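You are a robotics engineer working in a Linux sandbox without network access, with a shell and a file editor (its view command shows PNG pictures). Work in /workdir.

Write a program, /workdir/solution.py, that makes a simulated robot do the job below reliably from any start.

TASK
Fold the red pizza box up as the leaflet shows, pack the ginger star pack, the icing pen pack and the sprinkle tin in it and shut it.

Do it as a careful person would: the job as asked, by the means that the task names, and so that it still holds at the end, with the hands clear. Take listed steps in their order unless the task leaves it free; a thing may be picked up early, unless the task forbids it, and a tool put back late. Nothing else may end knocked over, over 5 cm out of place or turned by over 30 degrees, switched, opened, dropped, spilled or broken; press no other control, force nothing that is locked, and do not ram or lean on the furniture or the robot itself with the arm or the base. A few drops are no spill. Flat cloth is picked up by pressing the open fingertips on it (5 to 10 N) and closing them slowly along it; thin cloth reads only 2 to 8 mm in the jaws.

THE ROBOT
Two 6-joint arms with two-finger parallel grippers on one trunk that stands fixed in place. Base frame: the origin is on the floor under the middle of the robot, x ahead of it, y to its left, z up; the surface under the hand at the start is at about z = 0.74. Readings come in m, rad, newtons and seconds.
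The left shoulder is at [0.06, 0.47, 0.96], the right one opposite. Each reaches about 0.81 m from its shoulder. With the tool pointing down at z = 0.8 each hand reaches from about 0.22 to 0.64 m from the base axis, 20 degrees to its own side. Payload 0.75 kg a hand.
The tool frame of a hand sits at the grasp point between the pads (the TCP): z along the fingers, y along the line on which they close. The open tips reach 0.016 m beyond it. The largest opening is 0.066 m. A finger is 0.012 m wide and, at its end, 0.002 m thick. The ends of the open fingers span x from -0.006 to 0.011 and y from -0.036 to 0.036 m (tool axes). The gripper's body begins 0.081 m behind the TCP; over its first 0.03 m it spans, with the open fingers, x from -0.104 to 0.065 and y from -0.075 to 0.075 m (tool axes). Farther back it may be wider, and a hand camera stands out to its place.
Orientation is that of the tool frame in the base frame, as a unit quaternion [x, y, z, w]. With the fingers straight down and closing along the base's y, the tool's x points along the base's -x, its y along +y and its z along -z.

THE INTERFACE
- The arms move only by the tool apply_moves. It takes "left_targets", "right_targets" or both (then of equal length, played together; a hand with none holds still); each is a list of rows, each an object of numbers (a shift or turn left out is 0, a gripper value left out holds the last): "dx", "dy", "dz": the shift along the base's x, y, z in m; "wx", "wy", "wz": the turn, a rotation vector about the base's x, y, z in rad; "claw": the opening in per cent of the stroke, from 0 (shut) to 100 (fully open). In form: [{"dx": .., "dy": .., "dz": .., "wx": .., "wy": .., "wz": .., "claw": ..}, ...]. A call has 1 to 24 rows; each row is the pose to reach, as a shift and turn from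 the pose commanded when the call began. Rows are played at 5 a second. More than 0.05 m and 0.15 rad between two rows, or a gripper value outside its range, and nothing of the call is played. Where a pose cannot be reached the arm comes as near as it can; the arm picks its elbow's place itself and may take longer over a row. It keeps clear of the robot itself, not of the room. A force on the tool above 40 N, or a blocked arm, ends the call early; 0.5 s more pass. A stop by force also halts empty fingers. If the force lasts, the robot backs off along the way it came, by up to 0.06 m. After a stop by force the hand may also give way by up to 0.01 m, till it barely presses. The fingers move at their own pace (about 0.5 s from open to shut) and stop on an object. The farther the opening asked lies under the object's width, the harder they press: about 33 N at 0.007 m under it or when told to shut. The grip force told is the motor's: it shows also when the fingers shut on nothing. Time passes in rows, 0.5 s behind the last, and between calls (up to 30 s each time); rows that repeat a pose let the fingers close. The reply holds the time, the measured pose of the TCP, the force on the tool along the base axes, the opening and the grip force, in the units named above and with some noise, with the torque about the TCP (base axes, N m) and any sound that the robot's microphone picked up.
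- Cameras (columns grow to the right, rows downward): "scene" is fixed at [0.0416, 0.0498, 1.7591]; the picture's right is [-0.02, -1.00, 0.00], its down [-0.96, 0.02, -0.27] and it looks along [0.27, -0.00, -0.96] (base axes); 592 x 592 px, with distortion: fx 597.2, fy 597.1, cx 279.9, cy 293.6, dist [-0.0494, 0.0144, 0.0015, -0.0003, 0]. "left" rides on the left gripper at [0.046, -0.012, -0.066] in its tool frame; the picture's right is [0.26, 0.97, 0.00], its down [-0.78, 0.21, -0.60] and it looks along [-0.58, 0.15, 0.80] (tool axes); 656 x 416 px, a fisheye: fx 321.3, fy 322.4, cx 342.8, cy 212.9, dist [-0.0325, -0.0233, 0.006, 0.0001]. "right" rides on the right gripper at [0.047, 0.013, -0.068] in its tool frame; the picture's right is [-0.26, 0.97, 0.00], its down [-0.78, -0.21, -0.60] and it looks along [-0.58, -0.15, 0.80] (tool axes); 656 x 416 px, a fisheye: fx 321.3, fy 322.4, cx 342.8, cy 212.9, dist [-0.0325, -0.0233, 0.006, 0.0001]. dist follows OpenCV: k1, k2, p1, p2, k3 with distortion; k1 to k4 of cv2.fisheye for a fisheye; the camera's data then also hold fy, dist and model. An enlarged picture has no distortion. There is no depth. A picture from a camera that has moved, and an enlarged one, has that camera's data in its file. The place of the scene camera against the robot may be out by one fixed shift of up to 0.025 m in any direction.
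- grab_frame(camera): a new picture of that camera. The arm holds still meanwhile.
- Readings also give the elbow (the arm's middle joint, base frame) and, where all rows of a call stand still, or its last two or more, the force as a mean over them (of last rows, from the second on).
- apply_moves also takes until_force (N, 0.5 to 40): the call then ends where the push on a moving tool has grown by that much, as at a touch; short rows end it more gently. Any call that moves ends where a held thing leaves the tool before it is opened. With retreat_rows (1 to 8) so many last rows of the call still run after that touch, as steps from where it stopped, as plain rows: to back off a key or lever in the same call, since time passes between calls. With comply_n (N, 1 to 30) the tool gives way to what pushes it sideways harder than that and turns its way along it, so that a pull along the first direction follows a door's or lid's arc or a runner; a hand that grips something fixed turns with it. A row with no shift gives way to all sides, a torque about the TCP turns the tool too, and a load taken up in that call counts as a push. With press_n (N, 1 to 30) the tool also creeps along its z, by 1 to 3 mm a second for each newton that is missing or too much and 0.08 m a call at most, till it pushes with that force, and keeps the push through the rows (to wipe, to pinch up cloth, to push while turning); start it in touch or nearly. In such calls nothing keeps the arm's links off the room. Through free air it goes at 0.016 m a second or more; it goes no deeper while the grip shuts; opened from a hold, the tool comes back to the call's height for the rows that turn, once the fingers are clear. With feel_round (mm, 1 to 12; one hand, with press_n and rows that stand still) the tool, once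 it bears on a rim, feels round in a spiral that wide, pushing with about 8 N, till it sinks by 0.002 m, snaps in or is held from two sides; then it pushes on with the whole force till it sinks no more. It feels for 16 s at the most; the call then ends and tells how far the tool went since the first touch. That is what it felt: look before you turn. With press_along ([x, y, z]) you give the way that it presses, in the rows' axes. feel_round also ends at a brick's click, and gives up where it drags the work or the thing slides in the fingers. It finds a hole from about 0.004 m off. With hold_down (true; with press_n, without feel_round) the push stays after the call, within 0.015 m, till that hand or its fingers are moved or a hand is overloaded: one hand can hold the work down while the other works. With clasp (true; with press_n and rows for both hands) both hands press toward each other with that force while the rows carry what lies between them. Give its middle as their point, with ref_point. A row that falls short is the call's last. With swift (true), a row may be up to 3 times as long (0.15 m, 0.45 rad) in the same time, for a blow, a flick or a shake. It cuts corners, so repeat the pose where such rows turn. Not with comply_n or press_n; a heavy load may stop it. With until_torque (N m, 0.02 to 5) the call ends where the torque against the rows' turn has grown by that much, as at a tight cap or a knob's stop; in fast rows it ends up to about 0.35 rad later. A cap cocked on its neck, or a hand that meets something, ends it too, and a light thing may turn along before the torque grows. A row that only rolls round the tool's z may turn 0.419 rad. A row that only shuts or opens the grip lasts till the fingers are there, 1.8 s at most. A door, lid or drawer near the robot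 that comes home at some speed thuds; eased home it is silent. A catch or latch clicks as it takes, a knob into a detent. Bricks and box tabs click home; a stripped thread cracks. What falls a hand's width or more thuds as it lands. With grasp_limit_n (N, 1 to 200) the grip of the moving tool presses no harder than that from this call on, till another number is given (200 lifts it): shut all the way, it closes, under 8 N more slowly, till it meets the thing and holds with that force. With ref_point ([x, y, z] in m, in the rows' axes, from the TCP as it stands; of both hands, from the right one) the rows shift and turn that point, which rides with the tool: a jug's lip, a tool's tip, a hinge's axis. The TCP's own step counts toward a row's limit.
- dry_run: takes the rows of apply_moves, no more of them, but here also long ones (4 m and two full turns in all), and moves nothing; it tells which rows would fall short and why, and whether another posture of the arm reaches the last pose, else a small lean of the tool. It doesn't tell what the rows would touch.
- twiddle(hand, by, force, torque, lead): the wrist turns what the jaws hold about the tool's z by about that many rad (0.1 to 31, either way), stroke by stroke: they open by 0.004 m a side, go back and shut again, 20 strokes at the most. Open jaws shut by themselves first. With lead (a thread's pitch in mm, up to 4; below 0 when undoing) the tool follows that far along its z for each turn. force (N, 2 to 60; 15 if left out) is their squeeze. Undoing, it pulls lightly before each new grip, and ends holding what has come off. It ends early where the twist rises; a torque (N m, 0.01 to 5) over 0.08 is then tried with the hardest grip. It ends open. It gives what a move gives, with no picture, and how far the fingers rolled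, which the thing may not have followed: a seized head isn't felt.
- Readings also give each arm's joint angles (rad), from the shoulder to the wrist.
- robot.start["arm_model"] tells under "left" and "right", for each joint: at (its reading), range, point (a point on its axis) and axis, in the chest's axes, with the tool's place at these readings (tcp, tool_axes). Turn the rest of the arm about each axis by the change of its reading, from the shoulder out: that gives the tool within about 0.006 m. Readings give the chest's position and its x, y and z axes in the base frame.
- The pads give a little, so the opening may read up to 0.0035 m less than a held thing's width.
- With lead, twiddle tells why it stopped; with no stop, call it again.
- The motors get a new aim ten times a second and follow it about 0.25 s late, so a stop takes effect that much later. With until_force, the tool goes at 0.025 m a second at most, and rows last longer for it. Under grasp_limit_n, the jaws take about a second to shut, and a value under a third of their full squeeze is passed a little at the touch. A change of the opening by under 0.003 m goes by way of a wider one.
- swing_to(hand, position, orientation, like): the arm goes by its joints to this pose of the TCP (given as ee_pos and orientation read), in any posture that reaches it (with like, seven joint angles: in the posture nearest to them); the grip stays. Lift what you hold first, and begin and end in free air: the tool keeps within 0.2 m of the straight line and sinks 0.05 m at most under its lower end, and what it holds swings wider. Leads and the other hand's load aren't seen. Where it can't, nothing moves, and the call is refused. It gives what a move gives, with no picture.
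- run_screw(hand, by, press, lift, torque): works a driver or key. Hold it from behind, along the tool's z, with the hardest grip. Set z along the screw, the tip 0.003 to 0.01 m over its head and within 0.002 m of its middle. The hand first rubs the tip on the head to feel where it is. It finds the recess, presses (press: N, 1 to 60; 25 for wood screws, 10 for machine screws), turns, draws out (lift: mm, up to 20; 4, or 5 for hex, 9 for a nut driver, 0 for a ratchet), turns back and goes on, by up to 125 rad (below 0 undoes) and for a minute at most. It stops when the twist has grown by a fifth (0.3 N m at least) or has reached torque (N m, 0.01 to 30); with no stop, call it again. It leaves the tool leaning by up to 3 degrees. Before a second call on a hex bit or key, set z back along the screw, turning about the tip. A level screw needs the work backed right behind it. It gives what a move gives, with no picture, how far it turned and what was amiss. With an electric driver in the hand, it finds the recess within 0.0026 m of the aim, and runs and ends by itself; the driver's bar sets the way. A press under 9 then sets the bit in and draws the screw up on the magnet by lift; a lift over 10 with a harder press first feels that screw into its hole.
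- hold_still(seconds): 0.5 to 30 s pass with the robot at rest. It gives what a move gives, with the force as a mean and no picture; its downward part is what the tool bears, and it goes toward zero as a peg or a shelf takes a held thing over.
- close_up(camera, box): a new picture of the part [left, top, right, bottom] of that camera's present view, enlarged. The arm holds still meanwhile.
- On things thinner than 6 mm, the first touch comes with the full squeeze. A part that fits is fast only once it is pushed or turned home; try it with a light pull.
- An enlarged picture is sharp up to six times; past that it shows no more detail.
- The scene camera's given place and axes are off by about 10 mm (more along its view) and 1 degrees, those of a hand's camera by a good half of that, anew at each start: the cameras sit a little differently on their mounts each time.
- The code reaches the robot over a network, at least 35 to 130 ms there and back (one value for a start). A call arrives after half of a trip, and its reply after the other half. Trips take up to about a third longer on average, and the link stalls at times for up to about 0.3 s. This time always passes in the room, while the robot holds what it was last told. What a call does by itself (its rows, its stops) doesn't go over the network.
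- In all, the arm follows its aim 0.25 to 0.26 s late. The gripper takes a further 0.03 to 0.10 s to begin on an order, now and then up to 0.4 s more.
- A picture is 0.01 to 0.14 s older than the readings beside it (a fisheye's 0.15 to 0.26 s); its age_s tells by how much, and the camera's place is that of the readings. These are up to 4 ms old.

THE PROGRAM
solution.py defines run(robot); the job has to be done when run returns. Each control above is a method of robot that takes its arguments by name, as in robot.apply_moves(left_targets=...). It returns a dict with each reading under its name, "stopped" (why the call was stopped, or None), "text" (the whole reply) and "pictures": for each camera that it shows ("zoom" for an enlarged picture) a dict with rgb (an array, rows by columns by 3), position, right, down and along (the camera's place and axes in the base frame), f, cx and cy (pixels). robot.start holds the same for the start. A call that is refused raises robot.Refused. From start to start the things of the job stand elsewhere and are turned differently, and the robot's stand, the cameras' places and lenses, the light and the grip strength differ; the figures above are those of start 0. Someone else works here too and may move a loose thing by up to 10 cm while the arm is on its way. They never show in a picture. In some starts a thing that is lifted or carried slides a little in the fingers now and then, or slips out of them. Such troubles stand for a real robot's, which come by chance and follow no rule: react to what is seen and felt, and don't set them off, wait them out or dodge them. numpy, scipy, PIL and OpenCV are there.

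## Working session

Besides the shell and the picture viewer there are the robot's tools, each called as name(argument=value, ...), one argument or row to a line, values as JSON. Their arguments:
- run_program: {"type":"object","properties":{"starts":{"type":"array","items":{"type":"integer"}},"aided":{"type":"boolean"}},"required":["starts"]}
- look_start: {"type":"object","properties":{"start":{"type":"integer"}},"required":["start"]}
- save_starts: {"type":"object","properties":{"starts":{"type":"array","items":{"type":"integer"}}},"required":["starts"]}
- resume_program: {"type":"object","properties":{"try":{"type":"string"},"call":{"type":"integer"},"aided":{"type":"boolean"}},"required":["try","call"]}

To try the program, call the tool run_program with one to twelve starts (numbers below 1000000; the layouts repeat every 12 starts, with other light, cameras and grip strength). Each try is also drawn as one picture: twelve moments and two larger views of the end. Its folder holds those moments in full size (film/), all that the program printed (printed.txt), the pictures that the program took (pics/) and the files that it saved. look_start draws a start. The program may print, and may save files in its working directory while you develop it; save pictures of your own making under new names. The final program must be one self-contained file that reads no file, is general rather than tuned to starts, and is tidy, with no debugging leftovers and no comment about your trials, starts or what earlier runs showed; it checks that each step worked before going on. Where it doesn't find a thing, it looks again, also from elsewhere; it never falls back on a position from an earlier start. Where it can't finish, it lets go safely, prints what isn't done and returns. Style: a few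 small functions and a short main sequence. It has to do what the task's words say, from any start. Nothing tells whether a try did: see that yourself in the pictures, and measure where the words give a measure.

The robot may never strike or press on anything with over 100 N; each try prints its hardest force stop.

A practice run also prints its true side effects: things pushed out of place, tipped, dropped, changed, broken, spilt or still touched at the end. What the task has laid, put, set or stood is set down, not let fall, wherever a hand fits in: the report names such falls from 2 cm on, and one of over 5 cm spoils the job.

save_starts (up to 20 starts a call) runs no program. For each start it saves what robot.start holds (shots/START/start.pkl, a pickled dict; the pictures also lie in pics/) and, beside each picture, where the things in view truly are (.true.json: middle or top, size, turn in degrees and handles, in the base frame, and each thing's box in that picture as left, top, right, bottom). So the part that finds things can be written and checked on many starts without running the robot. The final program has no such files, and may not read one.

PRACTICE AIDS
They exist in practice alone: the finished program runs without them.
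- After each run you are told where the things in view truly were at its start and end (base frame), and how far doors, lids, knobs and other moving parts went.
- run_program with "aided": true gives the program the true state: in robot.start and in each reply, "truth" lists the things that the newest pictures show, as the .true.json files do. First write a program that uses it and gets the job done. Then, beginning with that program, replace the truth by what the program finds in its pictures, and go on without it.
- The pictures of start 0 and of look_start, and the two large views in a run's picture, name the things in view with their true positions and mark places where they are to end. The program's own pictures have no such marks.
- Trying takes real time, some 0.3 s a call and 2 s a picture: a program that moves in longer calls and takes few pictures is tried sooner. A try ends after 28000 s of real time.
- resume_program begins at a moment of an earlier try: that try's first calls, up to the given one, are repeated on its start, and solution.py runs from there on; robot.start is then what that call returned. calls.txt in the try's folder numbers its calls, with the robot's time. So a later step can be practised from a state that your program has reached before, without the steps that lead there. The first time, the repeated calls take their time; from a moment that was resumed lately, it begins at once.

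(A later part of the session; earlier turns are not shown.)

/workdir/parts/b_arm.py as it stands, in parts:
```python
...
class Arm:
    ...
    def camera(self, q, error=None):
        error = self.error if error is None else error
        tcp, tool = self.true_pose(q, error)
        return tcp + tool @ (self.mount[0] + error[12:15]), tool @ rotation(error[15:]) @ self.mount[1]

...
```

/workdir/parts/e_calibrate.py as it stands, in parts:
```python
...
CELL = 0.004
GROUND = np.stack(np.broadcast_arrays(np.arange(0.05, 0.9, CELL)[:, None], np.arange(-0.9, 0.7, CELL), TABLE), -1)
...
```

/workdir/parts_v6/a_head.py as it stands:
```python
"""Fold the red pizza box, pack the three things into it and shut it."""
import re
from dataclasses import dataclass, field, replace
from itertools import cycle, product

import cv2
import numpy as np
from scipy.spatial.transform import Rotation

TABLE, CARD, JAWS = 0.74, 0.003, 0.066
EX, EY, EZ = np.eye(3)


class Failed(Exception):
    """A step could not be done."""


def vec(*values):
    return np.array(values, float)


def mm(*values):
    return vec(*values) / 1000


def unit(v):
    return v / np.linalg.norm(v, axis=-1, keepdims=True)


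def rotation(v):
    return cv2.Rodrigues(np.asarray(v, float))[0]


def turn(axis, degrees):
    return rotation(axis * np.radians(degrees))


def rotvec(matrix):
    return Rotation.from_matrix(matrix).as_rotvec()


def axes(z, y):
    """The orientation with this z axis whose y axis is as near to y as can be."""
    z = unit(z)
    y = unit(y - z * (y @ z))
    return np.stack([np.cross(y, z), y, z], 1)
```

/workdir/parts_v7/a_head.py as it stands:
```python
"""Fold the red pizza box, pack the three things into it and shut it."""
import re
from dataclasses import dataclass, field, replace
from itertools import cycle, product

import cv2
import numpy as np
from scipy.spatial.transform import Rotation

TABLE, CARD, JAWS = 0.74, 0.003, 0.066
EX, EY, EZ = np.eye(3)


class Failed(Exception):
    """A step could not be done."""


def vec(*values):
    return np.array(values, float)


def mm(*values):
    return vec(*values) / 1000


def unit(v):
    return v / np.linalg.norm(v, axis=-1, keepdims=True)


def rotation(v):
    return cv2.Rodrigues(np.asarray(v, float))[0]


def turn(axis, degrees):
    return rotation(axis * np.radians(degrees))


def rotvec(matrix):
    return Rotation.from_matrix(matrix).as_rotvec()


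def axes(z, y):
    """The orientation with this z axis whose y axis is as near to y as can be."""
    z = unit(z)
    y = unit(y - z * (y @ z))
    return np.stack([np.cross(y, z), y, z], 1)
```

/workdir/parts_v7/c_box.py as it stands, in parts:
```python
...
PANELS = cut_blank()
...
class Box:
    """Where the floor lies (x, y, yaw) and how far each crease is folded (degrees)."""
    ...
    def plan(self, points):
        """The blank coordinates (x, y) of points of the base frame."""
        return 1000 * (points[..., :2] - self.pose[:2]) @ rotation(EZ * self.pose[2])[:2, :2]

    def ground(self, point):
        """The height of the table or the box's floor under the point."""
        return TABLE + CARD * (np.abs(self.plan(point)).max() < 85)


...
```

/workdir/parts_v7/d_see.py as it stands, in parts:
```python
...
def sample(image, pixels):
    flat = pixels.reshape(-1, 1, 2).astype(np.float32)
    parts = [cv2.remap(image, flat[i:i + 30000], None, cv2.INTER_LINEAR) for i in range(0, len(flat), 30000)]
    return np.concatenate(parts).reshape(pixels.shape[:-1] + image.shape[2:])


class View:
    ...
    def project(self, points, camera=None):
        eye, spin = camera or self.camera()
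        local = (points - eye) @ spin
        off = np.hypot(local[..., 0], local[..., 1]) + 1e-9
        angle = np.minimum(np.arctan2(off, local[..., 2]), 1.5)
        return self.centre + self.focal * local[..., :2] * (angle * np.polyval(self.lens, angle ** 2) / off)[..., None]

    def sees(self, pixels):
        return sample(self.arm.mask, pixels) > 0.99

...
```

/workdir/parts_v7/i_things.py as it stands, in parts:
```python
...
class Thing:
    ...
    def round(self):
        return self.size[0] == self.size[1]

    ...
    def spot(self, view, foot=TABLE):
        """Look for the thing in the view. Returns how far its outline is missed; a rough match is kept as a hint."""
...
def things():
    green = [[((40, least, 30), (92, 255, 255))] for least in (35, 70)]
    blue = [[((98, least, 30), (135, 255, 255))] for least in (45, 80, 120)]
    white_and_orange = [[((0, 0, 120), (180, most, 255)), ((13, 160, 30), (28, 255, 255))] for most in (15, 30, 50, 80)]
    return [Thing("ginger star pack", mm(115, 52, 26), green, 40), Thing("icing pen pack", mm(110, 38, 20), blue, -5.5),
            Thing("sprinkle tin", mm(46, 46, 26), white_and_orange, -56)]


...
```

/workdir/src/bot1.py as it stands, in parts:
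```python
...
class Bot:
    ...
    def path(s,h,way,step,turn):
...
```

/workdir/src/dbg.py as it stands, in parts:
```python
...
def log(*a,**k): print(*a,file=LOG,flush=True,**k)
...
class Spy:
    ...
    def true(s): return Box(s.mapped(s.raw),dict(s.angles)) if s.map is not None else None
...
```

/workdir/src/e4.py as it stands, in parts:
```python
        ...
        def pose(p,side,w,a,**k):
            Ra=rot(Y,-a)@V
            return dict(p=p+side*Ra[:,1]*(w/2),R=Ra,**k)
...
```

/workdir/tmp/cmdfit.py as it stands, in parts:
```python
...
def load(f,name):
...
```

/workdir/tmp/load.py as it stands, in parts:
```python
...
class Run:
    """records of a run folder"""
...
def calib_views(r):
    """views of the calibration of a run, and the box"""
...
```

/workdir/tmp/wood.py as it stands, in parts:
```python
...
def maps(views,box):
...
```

View /workdir/tmp/m.png

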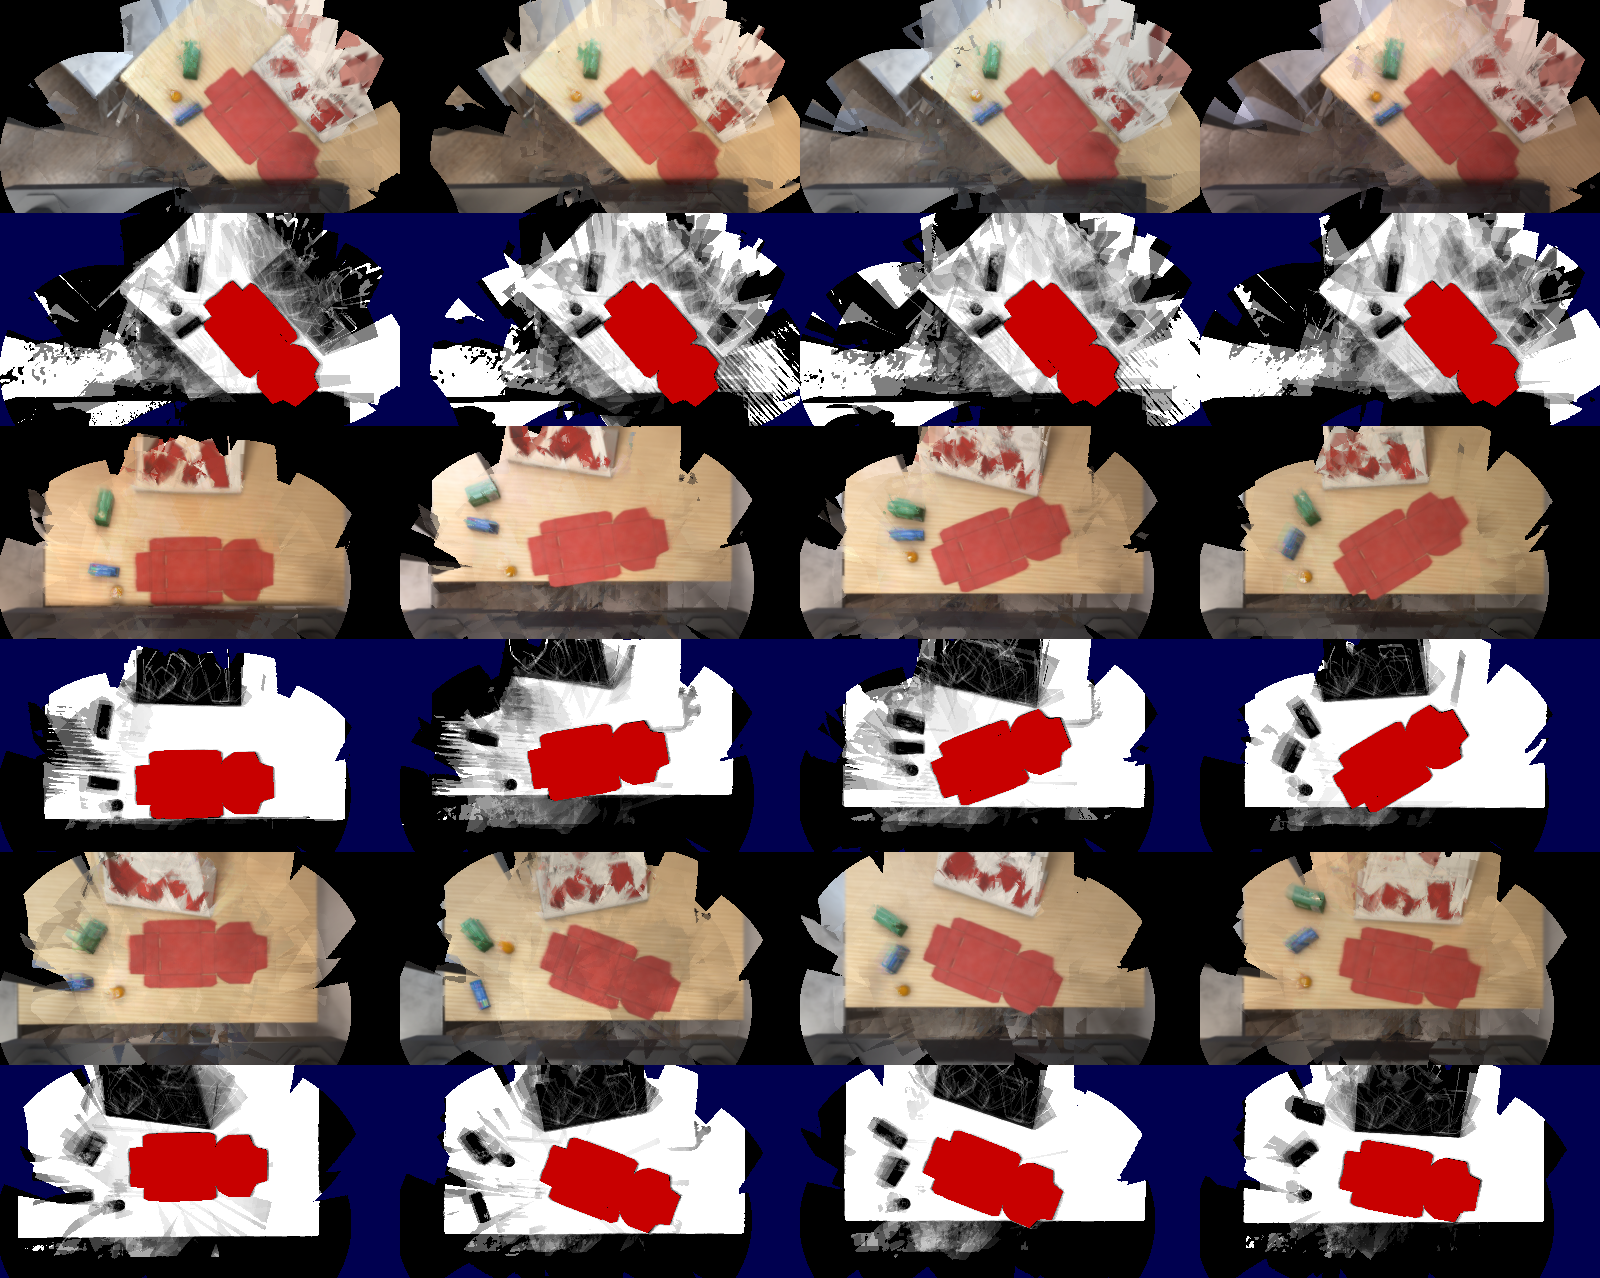

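```bash
cd /workdir; grep -ho '^[a-z_]* *[a-z+-]* \[c [-0-9.]*\]' runs/053_*/log.txt | sort | uniq -c | sort -k2 | head -50; cat > parts/e_table.py <<'E'


# ---------------------------------------------------------------- the table

class Table:
    """The table's near edge, where it turns bright, and the outline of the leaflet, which is known by its red drawings."""

    def __init__(self, views, box):
        pixels = [view.project(GROUND) for view in views]
        unseen = [~view.sees(p) | (np.linalg.norm(GROUND - view.camera()[0], axis=-1) > 0.6) for view, p in zip(views, pixels)]
        light = np.ma.array([np.log(sample(view.rgb.max(-1), p) + 10.0) for view, p in zip(views, pixels)], mask=unseen)
        slopes = np.stack(np.gradient(np.ma.median(light, 0).filled(np.nan)), -1)
        near = np.isfinite(slopes).all(-1) & (np.abs(GROUND[..., 1]) < 0.3)
        lines = []
        for heading in range(-60, 61):
            inward = turn(EZ, heading)[:2, 0]
            offsets = np.arange(0, box.pose[:2] @ inward - 0.04, CELL)
            steps = np.histogram(GROUND[near, :2] @ inward, np.r_[offsets, offsets[-1:] + CELL], weights=slopes[near] @ inward)[0]
            lines += zip(np.convolve(steps, (1, 2, 1), "same"), offsets + CELL / 2, cycle([heading]))
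        _, self.edge, heading = max(lines)
        self.inward = turn(EZ, heading)[:2, 0]
        red = np.ma.array([sample(view.redness, p) > 0.15 for view, p in zip(views, pixels)], mask=unseen).mean(0) > 0.25
        red = red.filled(0) & (box.clearance(GROUND) > 0.012) & (self.depth(GROUND) > 0.2)
        drawings = GROUND[cv2.erode(red.astype(np.uint8), np.ones((3, 3)), borderValue=0) > 0][:, :2]
        self.leaflet = drawings

    def depth(self, points):
        """How far the points are from the near edge, on the table's side."""
        return points[..., :2] @ self.inward - self.edge
E
python3 - <<'E'
p='/workdir/parts/c_box.py'; s=open(p).read()
s=s.replace('''    def ground(self''','''    def outline(self):
        """The lines round the box as seen from above, in the floor's own axes."""
        frames = Box(np.zeros(3), self.angles).frames()
        return ConvexHull(np.vstack([PANELS[name].corners @ spin.T + shift for name, (spin, shift) in frames.items()])[:, :2]).equations

    def clearance(self, points, outline=None):
        """How far the points are outside the outline."""
        outline = self.outline() if outline is None else outline
        return (self.plan(points) / 1000 @ outline[:, :2].T + outline[:, 2]).max(-1)

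    def ground(self''')
open(p,'w').write(s)
p='/workdir/parts/a_head.py'; s=open(p).read()
s=s.replace("from scipy.spatial.transform","from scipy.spatial import ConvexHull\nfrom scipy.spatial.transform"); open(p,'w').write(s)
E
cat > tmp/tab.py <<'E'
import sys; sys.path.insert(0,'/workdir/tmp')
from load import *
from wood import maps
import warnings; warnings.simplefilter('ignore')
from multiprocessing import Pool
def one(name):
    r=Run(name); views,box=calib_views(r); t0=time.time(); T=Table(views,box); dt=time.time()-t0
    im=np.ascontiguousarray(maps(views,box)[2][...,::-1].astype(np.uint8))
    im[np.abs(T.depth(GROUND))<.002]=(255,255,0)
    for p in T.leaflet: i,j=np.round((p[:2]-GROUND[0,0,:2])/CELL).astype(int); im[np.clip(i,0,212),np.clip(j,0,399)]=(255,0,0)
    print(name,int(name.split('start')[1])%12,'edge %.3f %.0f'%(T.edge,np.degrees(np.arctan2(*T.inward[::-1]))),'%.1fs'%dt,flush=True)
    return im[::-1,::-1]
with Pool(2) as p: ims=p.map(one,sys.argv[1:])
ims+=[ims[0]*0]*(-len(ims)%4); cv2.imwrite('/workdir/tmp/m.png',np.vstack([np.hstack(ims[i:i+4]) for i in range(0,len(ims),4)]))
E
python3 tmp/tab.py 054_start8 054_start20 054_start32 054_start44 053_start{72,73,74,75,76,77,78,79,81,82,83} 051_start60
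```

```text
      1 nudge [c 0.6]
      1 nudge [c 0.7]
      1 pull_in [c 0.4]
      2 raise_flap side+ [c 0.5]
      5 raise_flap side+ [c 0.7]
      2 raise_flap side- [c 0.6]
      1 raise_flap side- [c 0.7]
      1 raise_flap wing- [c 0.1]
      1 raise_flap wing- [c 0.2]
      1 raise_flap wing- [c 0.6]
      2 raise_flap wing- [c 0.7]
      1 roll_front [c 0.6]
      2 roll_front [c 0.7]
      5 roll_frontcarry_box [c 0.6]
      3 roll_frontcarry_box [c 0.7]
      1 turn_ear ear++ [c 0.5]
      4 turn_ear ear++ [c 0.6]
      3 turn_ear ear++ [c 0.7]
053_start72 0 edge 0.190 0 2.5s
053_start74 2 edge 0.230 0 2.8s
053_start73 1 edge 0.278 0 2.2s
053_start75 3 edge 0.230 0 2.5s
053_start76 4 edge 0.214 0 2.8s
053_start78 6 edge 0.278 0 2.6s
053_start77 5 edge 0.226 0 2.1s
053_start79 7 edge 0.274 0 2.4s
053_start81 9 edge 0.278 0 2.8s
053_start83 11 edge 0.226 0 2.6s
053_start82 10 edge 0.222 -1 2.6s
051_start60 0 edge 0.190 0 2.3smultiprocessing.pool.RemoteTraceback: 
"""
Traceback (most recent call last):
  File "/workdir/tmp/tab.py", line 7, in one
    r=Run(name); views,box=calib_views(r); t0=time.time(); T=Table(views,box); dt=time.time()-t0
                                                             ~~~~~^^^^^^^^^^^
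  File "<string>", line 818, in __init__
ValueError: v cannot be empty
"""

The above exception was the direct cause of the following exception:

Traceback (most recent call last):
  File "/workdir/tmp/tab.py", line 13, in <module>
    with Pool(2) as p: ims=p.map(one,sys.argv[1:])
                           ~~~~~^^^^^^^^^^^^^^^^^^
ValueError: v cannot be empty
```

View /workdir/tmp/m.png

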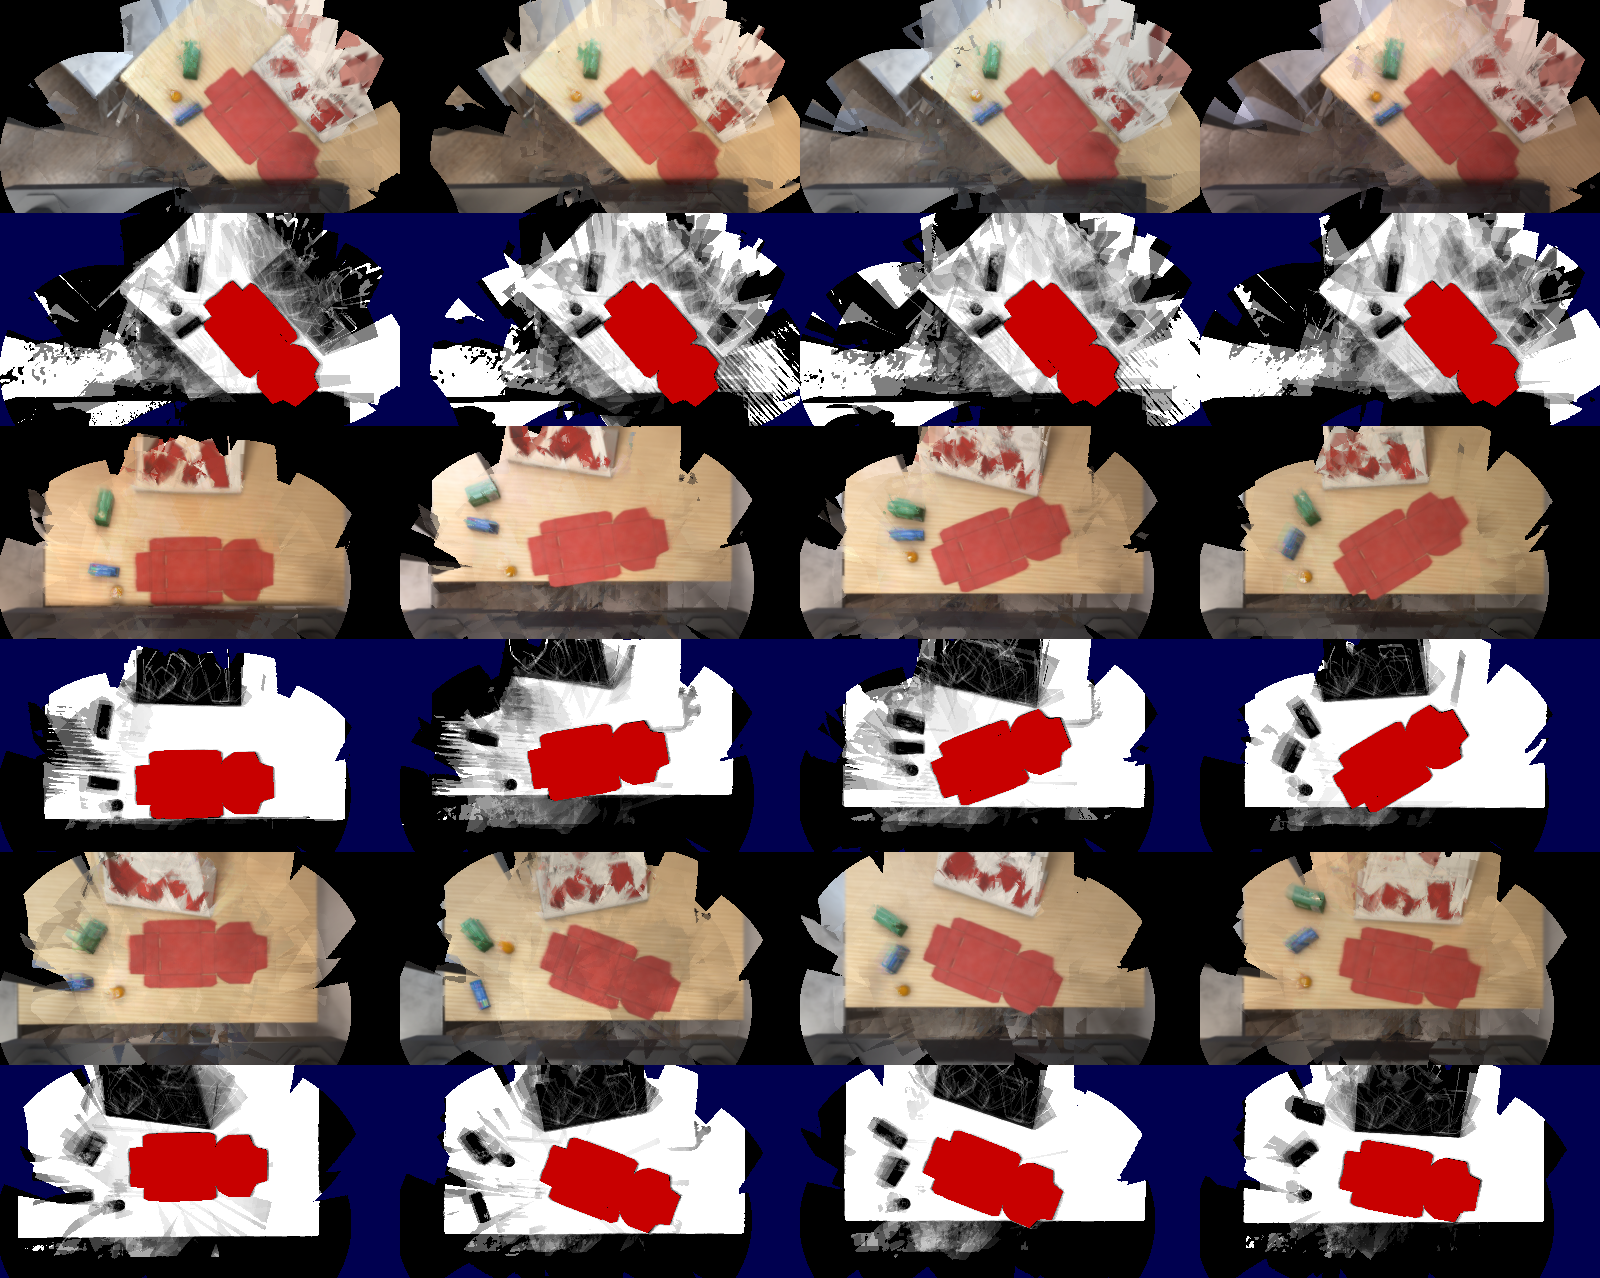

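```bash
cd /workdir; python3 - <<'E'
p='parts/e_table.py'; s=open(p).read()
old=s[s.index("        lines = []"):s.index("        red = np.ma")]
new='''        lines = []
        for heading in range(-60, 61):
            inward = turn(EZ, heading)[:2, 0]
            bins = box.pose[:2] @ inward + np.arange(-0.4, -0.04, CELL)
            steps = np.histogram(GROUND[near, :2] @ inward, bins, weights=slopes[near] @ inward)[0]
            lines += zip(np.convolve(steps, (1, 2, 1), "same"), bins + CELL / 2, cycle([inward]))
        _, self.edge, self.inward = max(lines, key=lambda line: line[0])
'''
open(p,'w').write(s.replace(old,new))
E
python3 tmp/tab.py 054_start8 054_start20 054_start32 054_start44 053_start{72,73,74,75,76,77,78,79,81,82,83} 051_start60
```

```text
054_start8 8 edge 0.277 -44 2.3s
054_start32 8 edge 0.279 -44 2.6s
054_start20 8 edge 0.278 -44 2.8s
054_start44 8 edge 0.278 -44 2.7s
053_start72 0 edge 0.189 0 2.3s
053_start74 2 edge 0.230 0 2.5s
053_start73 1 edge 0.277 0 2.5s
053_start75 3 edge 0.229 0 2.5s
053_start76 4 edge 0.214 0 2.2s
053_start78 6 edge 0.280 0 2.1s
053_start77 5 edge 0.225 0 2.5s
053_start79 7 edge 0.274 0 2.7s
053_start81 9 edge 0.277 0 2.8s
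053_start83 11 edge 0.227 0 2.8s
053_start82 10 edge 0.222 -1 2.6s
051_start60 0 edge 0.191 0 2.4s
```

View /workdir/tmp/m.png

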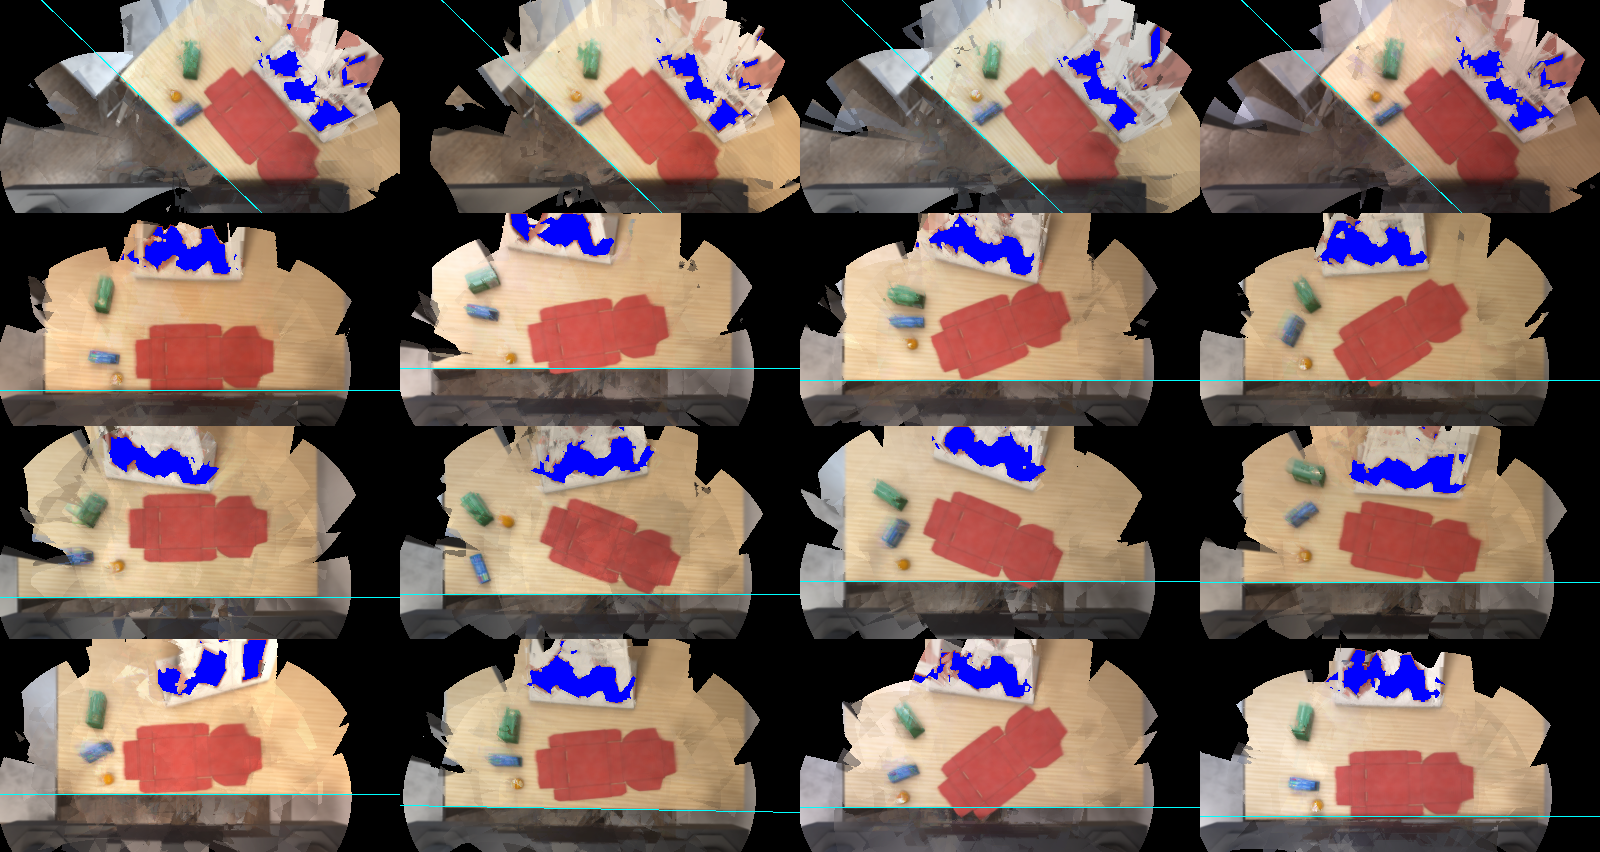

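```bash
cd /workdir; cat > tmp/th0.py <<'E'
import sys; sys.path.insert(0,'/workdir/tmp')
from load import *
import json
from multiprocessing import Pool
def truth(N):
    TT={}
    for n in (N,N+12,N+24):
      for f in glob.glob(f'/workdir/shots/{n}/pics/*.true.json'):
        j=json.load(open(f)); TT.update({t['name']:t for t in (j['things'] if isinstance(j,dict) else j)})
    return TT
def one(name):
    r=Run(name); views,box=calib_views(r); TT=truth(int(name.split('start')[1])%12); o=name; t0=time.time()
    a,b=r.d['map']
    for th in things():
        res=[]
        for v in views:
            th.pose=None; m=th.spot(v)
            if th.pose is not None: res.append((m,th.pose))
        if th.name not in TT: o+=' | ?'; continue
        p=vec(*TT[th.name]['centre'][:2]); p=a[:2]+rotation(EZ*(a[2]-b[2]))[:2,:2]@(p-b[:2])
        res.sort(key=lambda r:r[0]); e=[np.linalg.norm(q[:2]-p)*1e3 for m,q in res]
        o+=' | n%d bad%d'%(len(res),sum(x>20 for x in e))+(' best %.1f e%.0f'%(res[0][0]*1e3,e[0]) if res else '')+''.join(' (%.1f:%.0f)'%(m*1e3,x) for (m,q),x in zip(res,e) if x>20)[:24]
    print(o,'%.0fs'%(time.time()-t0),flush=True)
with Pool(2) as p: p.map(one,sys.argv[1:])
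E
python3 tmp/th0.py 054_start8 054_start20 054_start32 054_start44 053_start{72,73,74,75,76,77,78,79,81,82,83} 051_start{60,61,62,63,64,65,66,67,69,70,71}
```

```text
053_start72 | n5 bad0 best 0.8 e2 | n12 bad0 best 0.4 e9 | n10 bad0 best 0.3 e1 7s
054_start8 | n12 bad0 best 0.1 e3 | n10 bad2 best 0.4 e1 (5.0:27) (5.6:25) | n8 bad0 best 0.3 e1 11s
053_start73 | n7 bad1 best 0.3 e11 (1.4:50) | n9 bad0 best 0.5 e3 | n8 bad0 best 0.3 e3 10s
054_start20 | n14 bad0 best 0.2 e2 | n11 bad2 best 0.6 e0 (2.1:51) (2.6:49) | n9 bad0 best 0.5 e2 11s
053_start74 | n6 bad0 best 0.2 e2 | n8 bad0 best 0.2 e1 | n10 bad0 best 0.3 e2 9s
053_start75 | n7 bad0 best 0.1 e7 | n8 bad0 best 0.4 e18 | n9 bad0 best 0.2 e6 7s
054_start32 | n13 bad2 best 0.1 e0 (1.0:30) (3.4:23) | n12 bad1 best 0.2 e7 (6.2:38) | n7 bad0 best 0.5 e2 13s
053_start76 | n9 bad1 best 0.2 e0 (2.3:40) | n3 bad1 best 0.9 e5 (9.7:370) | n10 bad0 best 0.3 e3 8s
054_start44 | n15 bad1 best 0.2 e1 (0.7:40) | n10 bad2 best 0.5 e1 (3.6:50) (7.6:39) | n9 bad0 best 0.2 e2 12s
053_start77 | n8 bad1 best 0.4 e2 (3.1:33) | n6 bad0 best 0.5 e3 | n9 bad0 best 0.2 e2 9s
053_start81 | n8 bad2 best 0.3 e3 (0.3:29) (1.6:21) | n13 bad1 best 0.4 e1 (4.0:26) | n12 bad0 best 0.0 e1 11s
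053_start78 | n11 bad0 best 0.1 e6 | n9 bad0 best 0.3 e0 | n8 bad0 best 0.4 e2 11s
053_start82 | n12 bad1 best 0.2 e1 (3.0:30) | n10 bad0 best 0.2 e0 | n7 bad0 best 0.4 e2 10s
053_start79 | n9 bad0 best 0.4 e8 | n8 bad0 best 0.6 e2 | n7 bad0 best 0.5 e1 8s
053_start83 | n8 bad1 best 0.0 e8 (2.0:32) | n9 bad0 best 0.4 e1 | n7 bad0 best 0.2 e2 11s
051_start61 | n10 bad2 best 0.5 e1 (1.5:28) (10.9:28) | n9 bad1 best 0.7 e2 (2.0:21) | n12 bad0 best 0.1 e16 9s
051_start60 | n7 bad1 best 0.1 e4 (1.9:34) | n11 bad0 best 0.2 e3 | n5 bad0 best 0.5 e4 11s
051_start62 | n10 bad1 best 0.3 e1 (8.3:31) | n9 bad0 best 0.2 e0 | n9 bad0 best 0.3 e1 10s
051_start65 | n7 bad1 best 0.3 e4 (0.4:25) | n5 bad0 best 0.7 e4 | n9 bad0 best 0.2 e6 8s
051_start63 | n9 bad0 best 0.2 e2 | n7 bad0 best 0.6 e7 | n8 bad0 best 0.2 e1 8s
051_start64 | n7 bad1 best 0.2 e1 (6.1:35) | n2 bad1 best 1.4 e41 (1.4:41) | n8 bad0 best 0.3 e1 7s
051_start66 | n10 bad0 best 0.1 e2 | n9 bad2 best 0.1 e2 (2.3:38) (8.9:23) | n8 bad0 best 0.4 e1 8s
051_start70 | n11 bad1 best 0.3 e3 (9.1:45) | n11 bad0 best 0.1 e2 | n6 bad0 best 0.3 e2 8s
051_start67 | n8 bad0 best 0.3 e14 | n8 bad0 best 0.4 e1 | n6 bad0 best 0.2 e3 9s
051_start71 | n9 bad1 best 0.1 e2 (2.0:27) | n11 bad0 best 0.5 e3 | n9 bad0 best 0.3 e1 10s
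051_start69 | n7 bad1 best 0.6 e3 (5.0:24) | n11 bad1 best 0.5 e1 (6.3:28) | n10 bad0 best 0.2 e3 9s
```

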